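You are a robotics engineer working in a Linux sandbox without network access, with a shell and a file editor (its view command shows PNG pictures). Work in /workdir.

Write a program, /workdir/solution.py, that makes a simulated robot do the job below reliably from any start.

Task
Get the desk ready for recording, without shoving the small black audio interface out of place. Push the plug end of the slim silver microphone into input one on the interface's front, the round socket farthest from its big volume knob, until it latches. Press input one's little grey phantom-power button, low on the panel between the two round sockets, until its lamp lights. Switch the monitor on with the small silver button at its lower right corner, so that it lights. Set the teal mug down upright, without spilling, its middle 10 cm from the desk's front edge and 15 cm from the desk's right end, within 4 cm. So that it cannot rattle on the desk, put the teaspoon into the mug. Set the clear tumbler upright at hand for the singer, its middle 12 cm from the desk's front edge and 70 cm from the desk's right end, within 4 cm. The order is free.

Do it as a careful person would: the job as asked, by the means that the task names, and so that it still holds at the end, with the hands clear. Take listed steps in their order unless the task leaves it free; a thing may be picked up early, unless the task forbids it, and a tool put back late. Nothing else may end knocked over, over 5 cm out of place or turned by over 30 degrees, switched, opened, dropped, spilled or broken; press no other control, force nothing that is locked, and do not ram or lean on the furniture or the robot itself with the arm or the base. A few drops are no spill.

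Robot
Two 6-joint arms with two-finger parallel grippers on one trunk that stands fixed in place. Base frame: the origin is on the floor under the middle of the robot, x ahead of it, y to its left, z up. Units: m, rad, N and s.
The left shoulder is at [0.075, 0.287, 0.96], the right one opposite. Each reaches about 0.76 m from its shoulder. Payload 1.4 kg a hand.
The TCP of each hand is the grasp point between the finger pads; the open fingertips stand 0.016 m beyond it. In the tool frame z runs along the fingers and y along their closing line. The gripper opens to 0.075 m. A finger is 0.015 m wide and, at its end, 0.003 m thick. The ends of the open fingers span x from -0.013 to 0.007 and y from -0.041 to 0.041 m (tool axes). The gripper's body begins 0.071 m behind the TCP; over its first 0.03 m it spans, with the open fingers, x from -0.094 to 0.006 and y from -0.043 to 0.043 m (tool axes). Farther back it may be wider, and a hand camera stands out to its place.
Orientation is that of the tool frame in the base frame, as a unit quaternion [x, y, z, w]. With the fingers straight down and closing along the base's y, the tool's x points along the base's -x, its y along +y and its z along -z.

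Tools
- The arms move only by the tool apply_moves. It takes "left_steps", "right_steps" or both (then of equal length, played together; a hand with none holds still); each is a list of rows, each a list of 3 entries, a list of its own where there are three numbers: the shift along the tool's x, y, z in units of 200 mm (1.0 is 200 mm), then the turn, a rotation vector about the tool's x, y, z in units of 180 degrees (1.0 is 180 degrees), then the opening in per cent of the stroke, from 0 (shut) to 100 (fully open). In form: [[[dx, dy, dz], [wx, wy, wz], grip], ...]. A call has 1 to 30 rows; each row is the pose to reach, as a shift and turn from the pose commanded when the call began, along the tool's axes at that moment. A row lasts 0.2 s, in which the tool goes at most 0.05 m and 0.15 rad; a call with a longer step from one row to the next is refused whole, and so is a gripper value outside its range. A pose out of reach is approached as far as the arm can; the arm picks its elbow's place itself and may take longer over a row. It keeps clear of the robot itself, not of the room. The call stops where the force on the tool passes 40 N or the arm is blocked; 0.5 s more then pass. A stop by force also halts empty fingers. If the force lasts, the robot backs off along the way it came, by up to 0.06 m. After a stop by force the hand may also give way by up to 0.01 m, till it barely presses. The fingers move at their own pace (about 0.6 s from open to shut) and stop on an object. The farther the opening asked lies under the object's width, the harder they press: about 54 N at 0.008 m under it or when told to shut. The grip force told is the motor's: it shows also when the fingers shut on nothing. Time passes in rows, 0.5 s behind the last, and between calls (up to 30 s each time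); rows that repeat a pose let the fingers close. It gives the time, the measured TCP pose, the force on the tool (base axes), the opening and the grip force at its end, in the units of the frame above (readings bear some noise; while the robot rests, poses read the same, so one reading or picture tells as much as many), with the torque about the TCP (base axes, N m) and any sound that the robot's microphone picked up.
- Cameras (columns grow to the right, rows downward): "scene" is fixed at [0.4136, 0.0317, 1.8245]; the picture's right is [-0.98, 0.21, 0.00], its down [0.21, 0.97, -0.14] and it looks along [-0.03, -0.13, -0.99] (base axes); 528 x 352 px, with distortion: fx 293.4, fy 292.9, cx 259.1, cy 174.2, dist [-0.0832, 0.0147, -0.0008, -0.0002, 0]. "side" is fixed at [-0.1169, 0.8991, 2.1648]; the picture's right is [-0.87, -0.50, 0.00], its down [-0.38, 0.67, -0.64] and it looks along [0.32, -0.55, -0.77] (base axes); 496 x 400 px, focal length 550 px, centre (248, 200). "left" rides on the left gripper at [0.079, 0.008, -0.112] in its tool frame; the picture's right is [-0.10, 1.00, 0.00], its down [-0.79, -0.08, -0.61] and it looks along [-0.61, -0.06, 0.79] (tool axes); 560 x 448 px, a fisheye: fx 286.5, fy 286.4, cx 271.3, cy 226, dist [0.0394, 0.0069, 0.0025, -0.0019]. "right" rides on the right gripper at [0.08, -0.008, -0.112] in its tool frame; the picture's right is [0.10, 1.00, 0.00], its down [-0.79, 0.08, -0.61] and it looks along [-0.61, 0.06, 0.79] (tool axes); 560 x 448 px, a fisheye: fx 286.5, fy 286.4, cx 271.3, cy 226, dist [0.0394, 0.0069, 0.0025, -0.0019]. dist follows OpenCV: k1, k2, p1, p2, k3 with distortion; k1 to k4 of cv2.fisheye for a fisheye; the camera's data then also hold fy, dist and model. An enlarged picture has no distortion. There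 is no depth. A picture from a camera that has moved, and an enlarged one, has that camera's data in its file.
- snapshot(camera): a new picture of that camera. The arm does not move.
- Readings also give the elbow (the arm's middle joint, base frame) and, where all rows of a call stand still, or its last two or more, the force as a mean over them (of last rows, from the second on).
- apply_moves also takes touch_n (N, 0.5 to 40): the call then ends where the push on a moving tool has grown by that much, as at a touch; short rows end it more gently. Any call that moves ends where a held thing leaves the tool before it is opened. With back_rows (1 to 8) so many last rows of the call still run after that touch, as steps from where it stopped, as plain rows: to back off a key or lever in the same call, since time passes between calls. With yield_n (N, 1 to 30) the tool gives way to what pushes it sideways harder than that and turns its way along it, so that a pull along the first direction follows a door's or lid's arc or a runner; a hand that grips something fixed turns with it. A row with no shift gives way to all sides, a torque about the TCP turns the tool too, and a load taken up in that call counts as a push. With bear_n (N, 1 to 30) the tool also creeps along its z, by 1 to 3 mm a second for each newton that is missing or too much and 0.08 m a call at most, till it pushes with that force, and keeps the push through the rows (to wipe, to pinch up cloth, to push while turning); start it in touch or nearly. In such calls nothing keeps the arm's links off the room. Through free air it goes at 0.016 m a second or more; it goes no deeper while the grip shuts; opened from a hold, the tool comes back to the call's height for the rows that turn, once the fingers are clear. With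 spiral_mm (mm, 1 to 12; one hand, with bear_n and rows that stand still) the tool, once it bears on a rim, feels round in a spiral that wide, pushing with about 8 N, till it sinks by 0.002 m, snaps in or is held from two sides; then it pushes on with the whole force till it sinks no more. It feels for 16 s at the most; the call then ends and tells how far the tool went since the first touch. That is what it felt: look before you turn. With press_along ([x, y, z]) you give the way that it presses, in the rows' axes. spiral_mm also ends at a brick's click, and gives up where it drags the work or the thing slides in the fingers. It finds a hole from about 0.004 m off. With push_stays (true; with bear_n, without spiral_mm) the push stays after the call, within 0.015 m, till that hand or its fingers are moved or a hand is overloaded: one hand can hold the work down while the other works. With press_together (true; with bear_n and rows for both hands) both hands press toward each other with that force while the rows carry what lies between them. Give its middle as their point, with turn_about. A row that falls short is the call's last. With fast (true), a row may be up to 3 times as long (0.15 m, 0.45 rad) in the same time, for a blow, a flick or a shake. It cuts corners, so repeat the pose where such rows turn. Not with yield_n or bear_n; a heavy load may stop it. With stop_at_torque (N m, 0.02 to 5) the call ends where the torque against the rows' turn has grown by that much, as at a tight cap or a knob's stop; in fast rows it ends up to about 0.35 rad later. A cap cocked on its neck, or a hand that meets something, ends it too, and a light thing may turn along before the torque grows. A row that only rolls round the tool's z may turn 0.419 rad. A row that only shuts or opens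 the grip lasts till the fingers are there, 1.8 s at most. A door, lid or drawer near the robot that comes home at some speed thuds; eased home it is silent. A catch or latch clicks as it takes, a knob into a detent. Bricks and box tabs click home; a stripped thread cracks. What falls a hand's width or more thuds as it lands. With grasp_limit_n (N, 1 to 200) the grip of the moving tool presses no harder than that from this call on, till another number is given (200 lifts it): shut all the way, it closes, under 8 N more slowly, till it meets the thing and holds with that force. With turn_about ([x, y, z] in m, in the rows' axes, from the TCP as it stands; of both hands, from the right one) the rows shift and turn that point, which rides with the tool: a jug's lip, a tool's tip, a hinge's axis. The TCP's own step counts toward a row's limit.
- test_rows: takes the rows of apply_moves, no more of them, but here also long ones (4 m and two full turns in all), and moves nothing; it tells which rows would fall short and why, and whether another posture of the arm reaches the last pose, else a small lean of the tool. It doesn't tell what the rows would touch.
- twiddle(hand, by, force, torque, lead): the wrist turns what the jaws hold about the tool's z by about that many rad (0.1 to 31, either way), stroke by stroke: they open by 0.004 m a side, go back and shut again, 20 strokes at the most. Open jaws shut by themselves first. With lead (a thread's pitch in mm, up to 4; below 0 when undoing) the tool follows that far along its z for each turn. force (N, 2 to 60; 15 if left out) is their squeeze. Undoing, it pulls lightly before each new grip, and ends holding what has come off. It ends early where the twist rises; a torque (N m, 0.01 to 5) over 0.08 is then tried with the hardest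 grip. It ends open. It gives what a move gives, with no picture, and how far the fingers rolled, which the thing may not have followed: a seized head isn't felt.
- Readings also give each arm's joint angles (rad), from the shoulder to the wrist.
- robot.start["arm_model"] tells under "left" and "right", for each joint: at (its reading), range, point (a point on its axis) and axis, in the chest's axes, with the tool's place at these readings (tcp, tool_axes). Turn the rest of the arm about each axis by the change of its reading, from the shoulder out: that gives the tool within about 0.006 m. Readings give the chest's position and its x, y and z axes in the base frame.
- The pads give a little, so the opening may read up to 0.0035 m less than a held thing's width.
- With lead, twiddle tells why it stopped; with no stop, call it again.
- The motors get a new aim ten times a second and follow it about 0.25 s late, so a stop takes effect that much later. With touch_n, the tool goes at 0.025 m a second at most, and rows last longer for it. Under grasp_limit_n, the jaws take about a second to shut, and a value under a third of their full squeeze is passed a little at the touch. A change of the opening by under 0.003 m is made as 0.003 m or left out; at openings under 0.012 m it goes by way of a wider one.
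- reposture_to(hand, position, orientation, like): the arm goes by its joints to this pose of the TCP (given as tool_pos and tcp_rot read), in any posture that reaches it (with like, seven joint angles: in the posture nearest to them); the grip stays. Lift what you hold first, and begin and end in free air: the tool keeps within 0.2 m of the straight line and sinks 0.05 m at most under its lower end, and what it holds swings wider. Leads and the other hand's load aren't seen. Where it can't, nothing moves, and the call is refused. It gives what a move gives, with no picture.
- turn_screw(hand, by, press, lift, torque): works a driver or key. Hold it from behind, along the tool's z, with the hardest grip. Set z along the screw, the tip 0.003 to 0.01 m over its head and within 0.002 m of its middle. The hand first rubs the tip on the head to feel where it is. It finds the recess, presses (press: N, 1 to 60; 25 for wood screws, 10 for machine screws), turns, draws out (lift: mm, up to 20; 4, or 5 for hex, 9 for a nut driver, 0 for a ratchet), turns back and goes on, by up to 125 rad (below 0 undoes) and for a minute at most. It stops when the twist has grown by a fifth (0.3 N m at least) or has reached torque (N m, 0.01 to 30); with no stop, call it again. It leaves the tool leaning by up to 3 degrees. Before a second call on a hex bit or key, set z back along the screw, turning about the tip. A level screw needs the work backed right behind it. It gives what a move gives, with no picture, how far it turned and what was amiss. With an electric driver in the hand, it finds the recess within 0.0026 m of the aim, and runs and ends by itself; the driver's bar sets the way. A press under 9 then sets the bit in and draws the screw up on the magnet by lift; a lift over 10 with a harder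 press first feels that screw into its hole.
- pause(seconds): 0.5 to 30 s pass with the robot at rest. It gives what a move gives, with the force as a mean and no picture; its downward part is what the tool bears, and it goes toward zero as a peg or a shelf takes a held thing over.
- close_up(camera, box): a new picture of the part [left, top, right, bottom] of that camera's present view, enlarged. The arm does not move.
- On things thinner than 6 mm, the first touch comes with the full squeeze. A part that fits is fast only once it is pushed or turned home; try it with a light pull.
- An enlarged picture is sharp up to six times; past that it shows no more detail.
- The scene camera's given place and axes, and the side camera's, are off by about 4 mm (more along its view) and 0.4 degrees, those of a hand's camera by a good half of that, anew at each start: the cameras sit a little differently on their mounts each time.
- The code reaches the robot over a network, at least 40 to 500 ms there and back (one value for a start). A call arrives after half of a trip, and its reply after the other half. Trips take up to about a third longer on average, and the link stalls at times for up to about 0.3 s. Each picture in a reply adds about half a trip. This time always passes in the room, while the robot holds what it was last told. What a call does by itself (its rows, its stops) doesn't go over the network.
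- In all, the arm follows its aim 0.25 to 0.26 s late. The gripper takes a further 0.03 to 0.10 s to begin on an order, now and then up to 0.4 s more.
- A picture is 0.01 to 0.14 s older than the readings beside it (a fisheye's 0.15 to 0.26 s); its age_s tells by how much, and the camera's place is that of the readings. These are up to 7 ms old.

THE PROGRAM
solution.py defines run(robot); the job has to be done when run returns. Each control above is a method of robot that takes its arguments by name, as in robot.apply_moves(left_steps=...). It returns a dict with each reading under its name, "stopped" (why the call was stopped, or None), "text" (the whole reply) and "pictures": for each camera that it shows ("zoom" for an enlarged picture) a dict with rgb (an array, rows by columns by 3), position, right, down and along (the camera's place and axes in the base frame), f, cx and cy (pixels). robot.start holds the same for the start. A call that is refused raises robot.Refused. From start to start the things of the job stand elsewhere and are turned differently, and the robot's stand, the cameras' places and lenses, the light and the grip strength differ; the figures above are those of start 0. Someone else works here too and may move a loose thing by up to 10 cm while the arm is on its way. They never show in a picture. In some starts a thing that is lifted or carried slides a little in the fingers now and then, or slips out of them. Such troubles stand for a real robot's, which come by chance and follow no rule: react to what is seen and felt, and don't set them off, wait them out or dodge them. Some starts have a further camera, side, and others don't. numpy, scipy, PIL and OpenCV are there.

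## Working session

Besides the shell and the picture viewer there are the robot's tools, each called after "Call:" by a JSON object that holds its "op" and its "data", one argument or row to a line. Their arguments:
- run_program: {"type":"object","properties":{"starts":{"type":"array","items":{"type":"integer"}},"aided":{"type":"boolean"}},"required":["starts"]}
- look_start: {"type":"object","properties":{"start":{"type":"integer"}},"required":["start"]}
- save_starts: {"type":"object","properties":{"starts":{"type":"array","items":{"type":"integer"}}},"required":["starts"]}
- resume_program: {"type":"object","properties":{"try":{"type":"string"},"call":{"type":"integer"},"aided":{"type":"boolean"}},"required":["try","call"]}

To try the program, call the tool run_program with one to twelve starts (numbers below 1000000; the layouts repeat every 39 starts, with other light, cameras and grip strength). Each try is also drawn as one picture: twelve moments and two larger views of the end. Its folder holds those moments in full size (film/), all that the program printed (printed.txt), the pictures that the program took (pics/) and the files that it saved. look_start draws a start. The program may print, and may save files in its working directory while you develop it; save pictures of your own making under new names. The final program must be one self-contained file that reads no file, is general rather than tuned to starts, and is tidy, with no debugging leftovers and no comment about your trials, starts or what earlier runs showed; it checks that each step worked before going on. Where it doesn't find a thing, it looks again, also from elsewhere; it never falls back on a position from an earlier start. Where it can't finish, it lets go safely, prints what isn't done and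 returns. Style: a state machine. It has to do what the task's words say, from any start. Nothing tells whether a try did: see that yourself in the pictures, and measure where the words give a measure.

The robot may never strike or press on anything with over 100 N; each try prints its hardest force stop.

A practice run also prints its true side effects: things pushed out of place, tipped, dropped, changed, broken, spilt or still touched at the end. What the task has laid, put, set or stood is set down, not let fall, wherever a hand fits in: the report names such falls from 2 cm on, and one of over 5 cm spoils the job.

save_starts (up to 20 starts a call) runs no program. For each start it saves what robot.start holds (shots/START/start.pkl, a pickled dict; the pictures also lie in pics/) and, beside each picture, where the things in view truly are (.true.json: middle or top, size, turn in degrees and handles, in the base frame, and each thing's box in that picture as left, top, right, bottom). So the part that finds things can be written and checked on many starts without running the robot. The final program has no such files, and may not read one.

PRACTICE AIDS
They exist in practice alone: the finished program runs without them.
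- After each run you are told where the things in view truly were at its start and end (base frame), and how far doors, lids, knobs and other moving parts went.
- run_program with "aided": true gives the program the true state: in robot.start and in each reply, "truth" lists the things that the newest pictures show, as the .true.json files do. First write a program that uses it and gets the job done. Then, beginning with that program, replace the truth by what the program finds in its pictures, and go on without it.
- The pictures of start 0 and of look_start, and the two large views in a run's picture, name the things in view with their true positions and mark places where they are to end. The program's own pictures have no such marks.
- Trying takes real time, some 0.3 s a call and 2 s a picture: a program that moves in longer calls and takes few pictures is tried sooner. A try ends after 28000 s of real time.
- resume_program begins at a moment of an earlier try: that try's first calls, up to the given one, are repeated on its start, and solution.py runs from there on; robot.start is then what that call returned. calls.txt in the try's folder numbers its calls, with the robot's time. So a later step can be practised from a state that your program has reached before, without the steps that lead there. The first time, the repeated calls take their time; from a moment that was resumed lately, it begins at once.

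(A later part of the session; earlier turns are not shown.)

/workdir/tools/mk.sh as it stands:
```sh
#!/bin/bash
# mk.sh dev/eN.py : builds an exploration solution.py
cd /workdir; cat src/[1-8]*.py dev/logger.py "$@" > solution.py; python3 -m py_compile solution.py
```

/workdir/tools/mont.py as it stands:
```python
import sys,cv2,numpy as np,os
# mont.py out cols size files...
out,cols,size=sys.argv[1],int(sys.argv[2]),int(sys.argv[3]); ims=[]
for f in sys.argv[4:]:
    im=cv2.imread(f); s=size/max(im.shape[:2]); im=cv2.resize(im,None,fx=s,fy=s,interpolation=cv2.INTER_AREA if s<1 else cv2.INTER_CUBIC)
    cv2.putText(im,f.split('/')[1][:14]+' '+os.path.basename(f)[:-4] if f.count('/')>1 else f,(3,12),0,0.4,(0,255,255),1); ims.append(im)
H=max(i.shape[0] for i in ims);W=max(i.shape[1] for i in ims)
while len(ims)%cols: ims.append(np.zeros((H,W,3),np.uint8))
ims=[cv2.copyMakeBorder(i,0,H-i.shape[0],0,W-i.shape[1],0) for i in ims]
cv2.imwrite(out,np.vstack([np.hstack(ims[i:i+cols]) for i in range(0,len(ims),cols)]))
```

```bash
cd /workdir && cmp solution.py /tmp/solution_ctx17a.py && echo same; cat src/65_plugging.py
```

```text
same


# ---------------------------------------------------------------- the microphone and the interface

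MIC_OPENING, CLOSE_OPENING = 0.045, 0.032
PLUG_GRIP = Pose([0.022, 0, 0.009], tool_turn(0, 35 * DEGREE))     # the tool's pose in the lying microphone's axes
BEST_ROLL, ROLL_PLAY = 0.2, 0.33                                   # of its slot; else the fingers hide the panel
RIM, ENTERED, SEATED = -0.0025, -0.0045, -0.0122                   # gaps of the plug's end on its way home
AIMS = np.array([(-0.5, 0.1), (-0.5, 0.1), (-0.2, 0), (-0.8, 0), (-0.5, 0.5), (-0.5, -0.4)]) / 1000        # up, left
LID_FORCE = 13.0
MOST_SINK = 0.068                                                  # of the command under the hand on the lid


def bear_on_lid(arm, panel, force=LID_FORCE):
    """Press down, and a little to the left. Where the robot stops the arm, it presses anew and more lightly."""
    way, joints = -EZ - 0.05 * panel.R[:, 0], arm.joints
    sink = (arm.chain.forward(joints).p - arm.chain.forward(joints + arm.chain.give(joints, way, arm.pose(TIP))).p)[2]
    for share in (1.0, 0.78, 0.6):
        with suppress(Setback):
            note("bear", share * min(force, MOST_SINK / sink), bearing(arm.pose.R[:, 2]) / DEGREE)
            arm.lean(share * min(force, MOST_SINK / sink) * way, arm.pose(TIP))
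            return
    raise Setback("the hand cannot bear on the interface's lid")


def steady_interface(rig, desk):
    """Press on the lid with the right hand, so that the interface cannot slide.

    The hand comes from as far to the side as the arm reaches, which leaves the other hand most room.
    """
    arm, panel = rig.right, desk.panel()
    spot = panel([0.072, 0.0215, -0.035])
    turns = (tool_turn(*np.radians([yaw, 70 - 0.3 * yaw, 38])) for yaw in range(80, 35, -5))
    poses = (Pose(spot - R @ TIP, R) for R in turns)
    pose = next((pose for pose in poses if arm.reaches(pose.shifted([0.008, 0.008, 0.045]), pose)), None)
    if pose is None:
        raise NoWay("the interface is out of reach")
    arm.opening = 0.0
    arm.travel(pose.shifted(0.045 * EZ))
    arm.glide(pose.shifted(0.03 * EZ), speed=0.03, rest=2)
    arm.touch_down(0.056, 0.004)
    note("touch", (arm.pose(TIP) - spot) * 1e3)
    for force in (3, LID_FORCE):
        bear_on_lid(arm, panel, force)
    note("hold", (arm.pose(TIP) - spot) * 1e3, tr("box"))
    if arm.pose(TIP)[2] < spot[2] - 0.025:
        raise Setback("the fingers are not on the interface's lid")


def can_grip_microphone(desk, arm, mic, tool):
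    hand = mic @ tool
    return (desk.hand_room(hand, MIC_OPENING, (MIC,)) > 0.008
            and arm.reaches(*(hand.shifted(rise * EZ) for rise in (0, 0.03, 0.065))))


def ready_to_plug(desk, arm, mic):
    """Whether the arm can take the microphone from this pose straight to the socket."""
    before = plug_pose(desk.panel(), 0.03)
    way = [mic.shifted(0.015 * EZ).toward(Pose(before.p, turn(EZ * bearing(before.R[:, 0]))), share)
           for share in np.linspace(0, 1, 10)]
    return (abs(wrap(bearing(mic.R[:, 0]) - bearing(before.R[:, 0]))) < 0.8
            and can_grip_microphone(desk, arm, mic, PLUG_GRIP) and arm.reaches(*(pose @ PLUG_GRIP for pose in way))
            and all(desk.room(MIC, pose) > 0.006 and desk.hand_room(pose @ PLUG_GRIP, 0.02, (MIC,)) > 0.006
                    for pose in way))


def plan_shifting(rig, desk):
    """An arm, a grip and a way that lay the microphone where it is ready to be plugged in; or None."""
    mic = desk.place(MIC)
    spots = [desk.corner @ Pose([x, y, MIC.level], np.eye(3))
             for x in np.arange(0.085, 0.15, 0.01) for y in np.arange(0.56, 0.72, 0.02)]
    spots = [spot for spot in sorted(spots, key=lambda spot: flat_distance(spot.p, mic.p))
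             if desk.room(MIC, spot) > 0.015 and ready_to_plug(desk, rig.left, spot.shifted(-0.01 * EX))]
    for arm, pitch, along, yaw in product((rig.left, rig.right), (10, 0, 20, 32), (0.02, 0.035, 0.0), (0.0, np.pi)):
        tool = Pose([along, 0, 0.0105], tool_turn(yaw, pitch * DEGREE))
        if can_grip_microphone(desk, arm, mic.shifted(-0.006 * EX), tool):
            for spot in spots:
                way = can_grip_microphone(desk, arm, spot, tool) and low_way(desk, arm, MIC, tool.inverse(), mic, spot)
                if way:
                    return arm, tool, spot, way
    return None


def leant(tool, lean):
    """A grip swung about the microphone's axis, and shallower, so that the lower finger clears the desk."""
    return rolled(lean) @ tool.shifted(0.008 * abs(lean) * EZ)


def reach_for_microphone(rig, desk, arm, tool):
    """Bring the open hand just over it. Gives its pose as seen from there; its roll is noted."""
    arm.opening = MIC_OPENING
    arm.travel((desk.places[MIC] @ tool).shifted(0.065 * EZ))
    seen = look_from_hand(rig, desk, arm, MIC)
    desk.mic_roll = roll_of(seen)
    note("mic", (seen.p - desk.places[MIC].p) * 1e3, np.degrees(turn_of(seen.R)))
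    return seen


def pick_microphone(rig, arm, seen, tool):
    """Grip it and lift it a little. Gives the hand's pose at the grip, and the microphone's in the tool's axes."""
    arm.step_to((Pose(seen.p, turn(EZ * bearing(seen.R[:, 0]))) @ tool).shifted(0.025 * EZ))
    seen = look_at(rig, arm.side, MIC, seen, 0.012)
    goal = Pose(seen.p, turn(EZ * bearing(seen.R[:, 0]))) @ tool
    arm.opening = CLOSE_OPENING
    for rise in (0.012, 0.0):
        arm.step_to(goal.shifted(rise * EZ))
    note("grip", goal.inverse()(arm.pose.p) * 1e3, np.degrees(turn_of(seen.R)))
    hand = arm.pose
    arm.grip(0.0, grasp_limit_n=200)
    arm.glide(arm.aim.shifted(0.022 * EZ), speed=0.05, rest=1)
    return hand, hand.inverse() @ seen


def shift_microphone(rig, desk, plan):
    """Lay it on the planned spot; the hand leans one way to take it and the other to lay it, to roll its slot up."""
    arm, tool, spot, way = plan
    seen = reach_for_microphone(rig, desk, arm, tool)
    lean = float(np.clip(wrap(desk.mic_roll - BEST_ROLL) / 2, -0.28, 0.28))
    hand, grip = pick_microphone(rig, arm, seen, leant(tool, lean))
    try:
        look_in_hand(rig, arm, MIC, grip)
        end = spot.shifted(desk.offset) @ leant(tool, -lean)
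        arm.follow([*(pose.shifted(desk.offset) for pose in way), end.shifted(0.02 * EZ)], speed=0.08, rest=1)
        hand, desk.places[MIC], desk.mic_roll = end, spot, desk.mic_roll - 2 * lean
    finally:
        if arm.holds:
            lay_down(arm, hand, CLOSE_OPENING)


def slot_is_up(desk):
    return abs(desk.mic_roll - BEST_ROLL) < ROLL_PLAY


def plug_pose(panel, gap, aside=(0.0, 0.0)):
    """The microphone's pose with its plug's end so far before socket one, and its slot toward the latch."""
    return panel @ Pose([-aside[1], aside[0], gap], np.c_[EY, -EX, EZ]) @ MIC.END.inverse()


class Plugging:
    """Guides the held microphone into socket one; both are seen in the same pictures."""

    def __init__(self, rig, arm, panel, grip):
        self.rig, self.arm, self.panel, self.grip = rig, arm, panel, grip

    @property
    def plug(self):
        return self.arm.pose @ self.grip @ MIC.END

    @property
    def out(self):
        return self.panel.R[:, 2]

    def hand(self, gap, aside=(0.0, 0.0)):
        return plug_pose(self.panel, gap, aside) @ self.grip.inverse()

    @property
    def gap(self):
        """Between the plug's end and the panel."""
        return self.panel.inverse()(self.plug.p)[2]

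    def measure(self, reach=15, spread=0.07, play=0.03):
        """Look anew at the panel and the microphone. Gives the gap."""
        points = np.vstack([self.panel([[0.095, 0, 0], [-0.02, 0.02, 0]]), self.plug([0, 0, 0.11])])
        picture = self.rig.close_up(self.arm.side, points, reach / 1200)
        self.panel = PANEL.find(picture, self.panel, reach, spread, play)
        pose, share = MIC.held(picture, self.arm.pose @ self.grip)
        if share < MIC.least_held_share:
            raise Setback("the microphone has slipped in the hand")
        self.grip = self.arm.pose.inverse() @ pose
        note("plug", self.panel.inverse()(self.plug.p) * 1e3, np.degrees(turn_of(plug_pose(self.panel, 0).R.T @ pose.R)).round(0), share, tr("box"))
        return self.gap

    def approach(self):
        self.arm.follow([self.hand(0.032, (0.006, 0.022))], speed=0.08, rest=2)
        self.measure(30, 0.15, 0.15)
        self.arm.step_to(self.hand(0.02))
        self.measure()
        self.arm.line_up(self.hand(0.004), -self.out, self.grip(MIC.END.p), 0.002)
        self.measure()

    def enter(self):
        """Run up to places around the socket's middle until the plug sinks in under a light push.

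        Under a push the joints' play falsifies the hand's pose, so the goals stay, shifted only by the misses seen.
        """
        goals, drift = [self.hand(RIM - 0.0005, aside) for aside in AIMS], np.zeros(3)
        for goal, aside in 3 * list(zip(goals, AIMS)):
            self.arm.run_up(goal.shifted(-drift))
            note("  aim", aside * 1e3, self.panel.inverse()(self.plug.p) * 1e3)
            self.arm.lean(-3 * self.out, self.plug.p)
            if self.measure(20, 0.1, 0.08) < ENTERED:
                return
            miss = self.arm.miss(self.hand(RIM, aside), self.grip(MIC.END.p), self.out)
            drift += miss * (0.5 if np.linalg.norm(miss) < 0.003 else 0.9)
            self.arm.draw_back(self.hand(0.004))
        raise Setback("the plug does not find the socket")

    def push(self, force):
        """Push along the socket's axis, turning the microphone into line about its plug's end."""
        if not self.rig.right.pressing:
            bear_on_lid(self.rig.right, self.panel)
        lined_up = Pose(self.plug.p, (plug_pose(self.panel, 0) @ MIC.END).R) @ (self.grip @ MIC.END).inverse()
        self.arm.lean(-force * self.out, self.plug.p, lined_up)

    def latch(self):
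        """Push harder and harder till it snaps home, unless the interface gives way.

        A jolt that stops the arms only ends that push.
        """
        start = self.panel.p
        for force in (4, 5, 6, 7, 8, 9, 10, 12):
            with suppress(Setback):
                self.push(force)
            note("push", force)
            if "snap" in self.rig.heard or not SEATED < self.measure(20, 0.1, 0.08) < ENTERED:
                break
            note("slid", (start - self.panel.p) @ self.out * 1e3)
            if (start - self.panel.p) @ self.out > 0.014:
                break
        self.arm.relax()
        if "snap" not in self.rig.heard:
            self.push(-3)
            home = self.measure() < SEATED
            self.arm.relax()
            if not home:
                raise Setback("the plug has not latched")

    def back_out(self):
        if self.arm.pressing:
            self.arm.relax()
        if self.gap < 0.01:
            self.arm.draw_back(self.arm.pose.shifted((0.025 - self.gap) * self.out), speed=0.03)


def plug_microphone(rig, desk):
    arm = rig.left
    seen = reach_for_microphone(rig, desk, arm, PLUG_GRIP)
    if not slot_is_up(desk):
        raise Setback("the microphone has rolled")
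    hand, grip = pick_microphone(rig, arm, seen, PLUG_GRIP)
    plugging, rig.heard = Plugging(rig, arm, desk.panel(), grip), ""
    try:
        plugging.grip = look_in_hand(rig, arm, MIC, grip)
        plugging.approach()
        plugging.enter()
        plugging.latch()
    except Setback:
        if "snap" not in rig.heard:
            if arm.holds:
                plugging.back_out()
                arm.follow([hand.shifted(0.02 * EZ)], speed=0.08, rest=1)
                lay_down(arm, hand, CLOSE_OPENING)
            raise
    desk.places[MIC] = plug_pose(desk.panel(), SEATED)
    arm.grip(CLOSE_OPENING)
    arm.glide(arm.aim.shifted(0.035 * EZ + 0.005 * plugging.out), speed=0.05, rest=1)
    note("pic", rig.close_up(arm.side, plugging.panel([0.03, 0, 0.02]), 0.07), tr("mic"), tr("box"))
```

```bash
cd /workdir && ls runs/076_start6/pics | head -60; cat dev/x1.py; cat tools/mkx.py
```

```text
000_left.json
000_left.png
000_right.json
000_right.png
000_scene.json
000_scene.png
000_side.json
000_side.png
011_zoom.json
011_zoom.png
012_zoom.json
012_zoom.png
013_zoom.json
013_zoom.png
014_zoom.json
014_zoom.png
018_zoom.json
018_zoom.png
036_zoom.json
036_zoom.png
048_zoom.json
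048_zoom.png
059_zoom.json
059_zoom.png
071_zoom.json
071_zoom.png
082_zoom.json
082_zoom.png
092_zoom.json
092_zoom.png
100_zoom.json
100_zoom.png
103_zoom.json
103_zoom.png
def hold(rig,desk,a,n,side,back,force):
    arm, panel = rig.right, desk.panel()
    spot = panel([a, 0.0215, n])
    turns = (tool_turn(*np.radians([yaw, 70 - 0.3 * yaw, 38])) for yaw in range(80, 35, -5))
    poses = (Pose(spot - R @ TIP, R) for R in turns)
    pose = next((pose for pose in poses if arm.reaches(pose.shifted([0.008, 0.008, 0.045]), pose)), None)
    arm.opening = 0.0
    arm.travel(pose.shifted(0.05 * EZ))
    arm.glide(pose.shifted(0.035 * EZ), speed=0.03, rest=2)
    arm.touch_down(0.06, 0.004)
    way=-EZ+side*panel.R[:,0]-back*panel.R[:,2]; joints=arm.joints
    sink = (arm.chain.forward(joints).p - arm.chain.forward(joints + arm.chain.give(joints, way, arm.pose(TIP))).p)[2]
    for f in (3,force):
        try: arm.lean(min(f,MOST_SINK/sink)*way,arm.pose(TIP))
        except Setback as e: note('SETBACK',e)
    rig.call('pause',seconds=0.6)
    note('hold',min(force,MOST_SINK/sink),(arm.pose(TIP)-spot)*1e3,np.array(arm.reading('wrist_force')),tr('box'),tr('headphone plug'))
def main(robot):
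    rig=Rig(robot); desk=Desk()
    for a in rig.arms.values(): a.settle_at(a.pose)
    for a in rig.arms.values(): a.park()
    survey(desk,(INTERFACE,),fixed_views(rig)); arm,left,panel=rig.right,rig.left,desk.panel()
    name,a,n,side,back,force=VARIANTS[KEYS[round(robot.start['pictures']['scene']['position'][0],4)]%len(VARIANTS)]
    leg=np.r_[panel([0.185,0,0.015])[:2],0.745]
    yaw=bearing(-panel.R[:,2])
    view=next(p for p in (Pose(np.r_[panel([0.03,0,d])[:2],z],tool_turn(yaw-0.45,pitch*DEGREE)) for z in (0.80,0.82,0.85) for pitch in (35,25,15) for d in (0.09,0.07)) if left.reaches(p,p.shifted([0.02,0.02,0.02]),strictly=True))
    left.opening=0.07; left.travel(view)
    def pic(tag):
        try: rig.close_up('left',leg,0.04)
        except Setback as e: note('nopic',e)
        note('pic',tag,tr('box'),tr('headphone plug'))
    pic('free')
    hold(rig,desk,a/1e3,n/1e3,side,back,force); t0=robot.t; p0=arm.pose(TIP); pic('held'); last=t0; k=0
    aim=left.aim
    while robot.t-t0<400:
        k+=1
        left.glide(aim.shifted([-0.0,0.025,0.02]),aim.shifted([0.01,0.0,0.03]),aim,speed=0.04,rest=1)
        d=(arm.pose(TIP)-p0)*1e3
        if d[2]<-2.5*(a+14)/50: break
        if robot.t-last>25: last=robot.t; note('z',d); pic(round(robot.t-t0))
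    pic('end')
    note('RESULT',name,'COL' if robot.T['audio interface']['centre'][2]<0.756 else 'ok',round(robot.t-t0),d,tr('box'),tr('headphone plug'))
    arm.relax(); arm.glide(arm.aim.shifted(0.04*EZ),speed=0.06); pic('off')
"""mkx.py TEMPLATE 'VARIANTS' start... : builds an experiment; the i-th start gets variant i mod n."""
import sys,glob,pickle,subprocess
tpl,variants,starts=sys.argv[1],sys.argv[2],sys.argv[3:]
keys={}
for i,s in enumerate(starts):
    f=sorted(glob.glob(f'/workdir/runs/*_start{s}/log.pkl'),key=lambda f:__import__('os').path.getsize(f))[0]
    keys[round(float(pickle.load(open(f,'rb'))[0][2]['pictures']['scene']['position'][0]),4)]=i
assert len(keys)==len(starts)
open('/tmp/x.py','w').write(f'KEYS={keys}\nVARIANTS={variants}\n'+open(tpl).read())
subprocess.run(['/workdir/tools/mk.sh','/tmp/x.py'],check=True)
```

```bash
cd /workdir && P=runs/076_start6/pics; python3 tools/mont.py /tmp/m1.png 3 440 $P/018_zoom.png $P/036_zoom.png $P/059_zoom.png $P/092_zoom.png $P/100_zoom.png $P/103_zoom.png
```

```text
(no output)
```

View /tmp/m1.png

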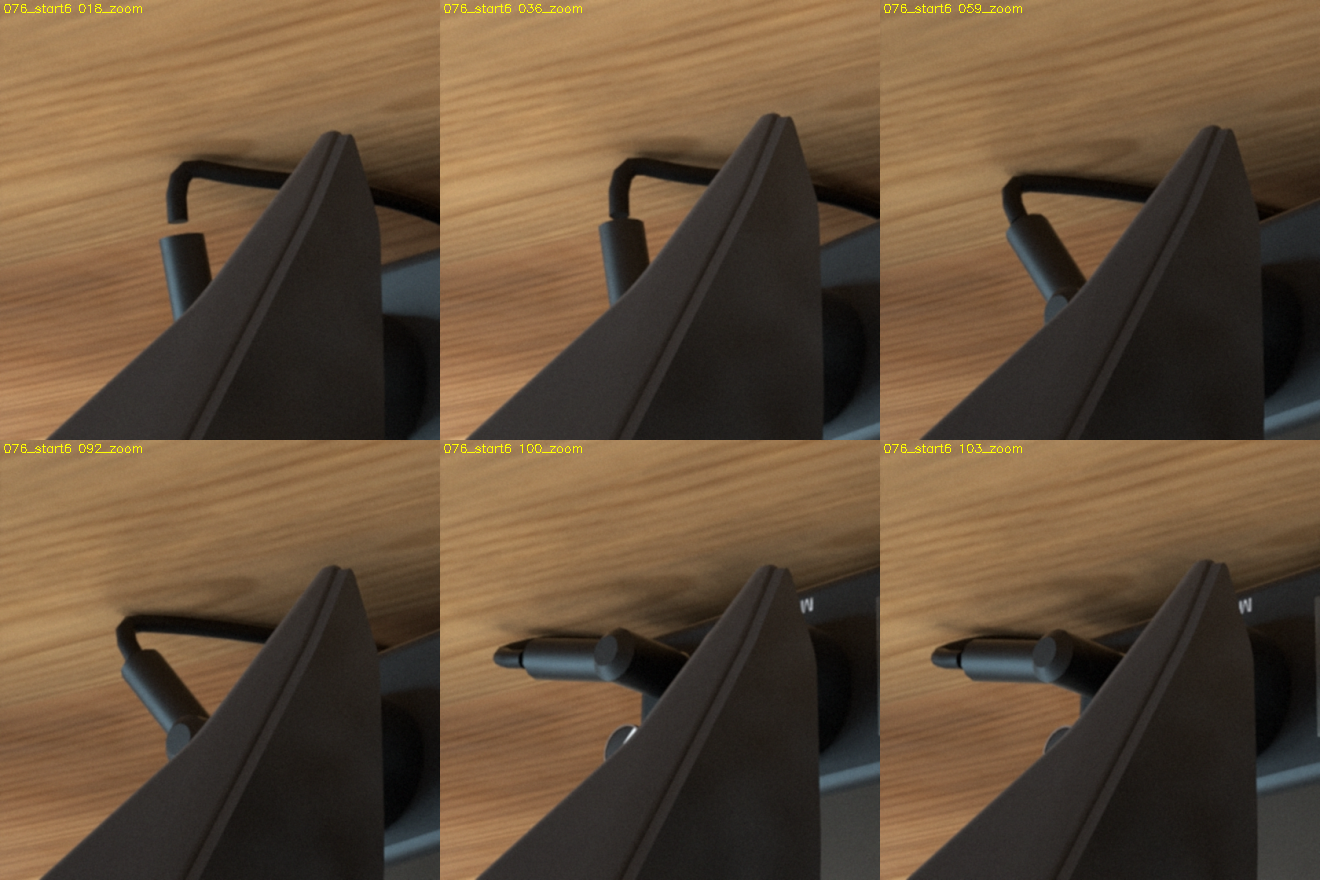

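```bash
cd /workdir && ls runs/075_start475 runs/074_start439; cat runs/075_start475/printed.txt | head; cat /tmp/t79.py; cat dev/e_enter.py; cat dev/logger.py
```

```text
runs/074_start439:
calls.txt
film
film.png
log.pkl
notes.txt
pics
printed.txt
solution.py

runs/075_start475:
calls.txt
film
film.png
pics
printed.txt
solution.py
The desk is ready for recording.
import pickle,glob,numpy as np,os,sys
for d in sys.argv[1:]:
    L=pickle.load(open(d+'/log.pkl','rb')); t=0; rows=[]; held=False; B=None
    for n,k,r in L:
        t=r.get('time',t); by=r.get('by',[])
        if 'bear_on_lid' in by or ('lean' in by and 'right_steps' in k): held=held or t
        T={x['name']:x for x in r.get('truth',[])}
        if not held: continue
        if 'right_steps' in k and 'lean' not in by: break
        B=T.get('audio interface',B)
        if 'headphone plug' in T and B:
            p=T['headphone plug']; rows.append((t-held,*p['centre'],p['tilt'],p['foot_top_z'][0],*B['centre']))
    if not rows: print(d,'none'); continue
    R=np.array(rows); base=R[min(np.searchsorted(R[:,0],4),len(R)-1)]
    col=np.where(R[:,8]<0.756)[0]; end=col[0] if len(col) else len(R)-1
    idx=sorted(set([int(i) for i in np.linspace(np.searchsorted(R[:,0],4),max(end-1,0),5)]+[end,len(R)-1]))
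    print(d[-11:],'COL' if len(col) else 'ok ',' '.join('%d:(%d,%d,%d|t%d|b%d)'%(R[i,0],*np.round((R[i,1:4]-base[1:4])*1e3),R[i,4],round((R[i,7]-base[7])*1e3)) for i in idx if i<len(R)))
_enter=Plugging.enter
def _loop(self):
    for k in range(3):
        a=np.random.default_rng().uniform(0,6.28)
        self.panel=self.panel.shifted(self.panel.R@[0.0016*np.cos(a),0.0016*np.sin(a),0])
        note('SEQ',k); _enter(self)
        self.back_out(); self.arm.step_to(self.hand(0.02)); self.measure()
        self.arm.line_up(self.hand(0.004), -self.out, self.grip(MIC.END.p), 0.002); self.measure()
    note('SEQ',3); _enter(self)
Plugging.enter=_loop
def main(robot):
    job=Job(robot)
    for s in (job.put_spoon_in_mug,job.set_mug,job.switch_phantom_on,job.set_tumbler,job.switch_monitor_on): job.tries[s]=99
    job.run()


import pickle,inspect,traceback,time as _time
_L=None; _NOTES=[]
class _Logged:
    def __init__(s,robot): s._r=robot; s.start=robot.start; s.Refused=robot.Refused; s.log=[('start',{},robot.start)]; s.T={}; s.T.update(truth(robot.start)); s.t=0
    def __getattr__(s,name):
        f=getattr(s._r,name)
        def g(**k):
            try: r=f(**k)
            except s.Refused as e: note('REFUSED',name,str(e)[:200]); s.log.append((name,k,{'refused':str(e)})); raise
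            st=[fr.function for fr in inspect.stack(0)[1:9]]
            q=dict(r); q['by']=st; s.T.update(truth(r)); s.t=r.get('time',s.t)
            if name not in('close_up','snapshot'): q.pop('pictures',None)
            s.log.append((name,k,q))
            if r.get('heard') or r.get('stopped'): note('  !',r.get('heard',''),r.get('stopped') or '',st[2:6])
            return r
        return g
def truth(r): return {t['name']:t for t in r.get('truth',[])}
np.set_printoptions(precision=3, suppress=True, linewidth=200)
D=np.radians
def true_pose(T,th):
    if th is MUG:
        t=T['mug']; h=heading(D(t['yaw'])); return Pose(np.r_[(np.array(t['centre'])-0.019*h)[:2],0.823],turn(EZ*D(t['yaw'])))
    if th is TUMBLER: return Pose(np.r_[T['tumbler']['centre'][:2],0.82],np.eye(3))
    if th is SPOON: return Pose(T['teaspoon']['centre'],turn(EZ*D(T['teaspoon']['yaw'])))
    if th is MIC: return Pose(T['condenser microphone']['centre'],np.eye(3))
    t=T['audio interface']; return Pose(t['centre'],turn(EZ*D(t['yaw']+90)))
_N={'mug':'mug','tum':'tumbler','spoon':'teaspoon','mic':'condenser microphone','box':'audio interface'}
def tr(n):
    t=_L.T.get(_N.get(n,n)) if _L else None
    return t and f"<{n} {t.get('centre')} y{t.get('yaw')} t{t.get('tilt')}>"
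def _fmt(a):
    if isinstance(a,Picture): return ''
    if isinstance(a,Thing): return a.name[4:]
    if isinstance(a,Pose): return f"{a.p.round(3)}y{np.degrees(bearing(a.R[:,0])):.0f}"
    if isinstance(a,np.ndarray): return str(a.round(1) if np.abs(a).max()>1.5 else a.round(4)).replace('  ',' ')
    if isinstance(a,float): return f"{a:.3g}"
    return str(a)
def note(*a):
    if _L is None: return
    if isinstance(a[0],str) and a[0]=='survey' and a[3] is not None:
        try: Q=true_pose(_L.T,a[2]); a=a+('err',(a[3].p-Q.p)[:2]*1e3,round(np.degrees(wrap(bearing(a[3].R[:,0])-bearing(Q.R[:,0])))))
        except KeyError: pass
    if isinstance(a[0],str) and a[0]=='corner' and 'desk front' in _L.T: X,Y,_=_L.T['desk front']['top']; a=a+('err',(a[2].p[:2]-[X-0.13,Y-0.67])*1e3)
    _NOTES.append(f"#{len(_L.log)-1} t{_L.t:.0f} "+' '.join(map(_fmt,a)))
def run(robot):
    global _L
    _L=_Logged(robot); t0=_time.time()
    try: main(_L)
    except Exception: _NOTES.append(traceback.format_exc()); print(_NOTES[-1][-300:])
    finally:
        note('end real',_time.time()-t0,'cpu',_time.process_time())
        pickle.dump(_L.log,open('log.pkl','wb')); open('notes.txt','w').write('\n'.join(_NOTES)+'\n')
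def begin(robot,things=None):
    rig=Rig(robot); desk=Desk()
    for a in rig.arms.values(): a.settle_at(a.pose)
    for a in rig.arms.values(): a.park(); calibrate(rig,a)
    survey(desk,things or (INTERFACE,MUG,TUMBLER,SPOON,MIC),fixed_views(rig))
    if 'desk front' in robot.T: X,Y,_=robot.T['desk front']['top']; note('corner err',(desk.corner.p[:2]-[X-0.13,Y-0.67])*1e3,desk.corner)
    return rig,desk
```

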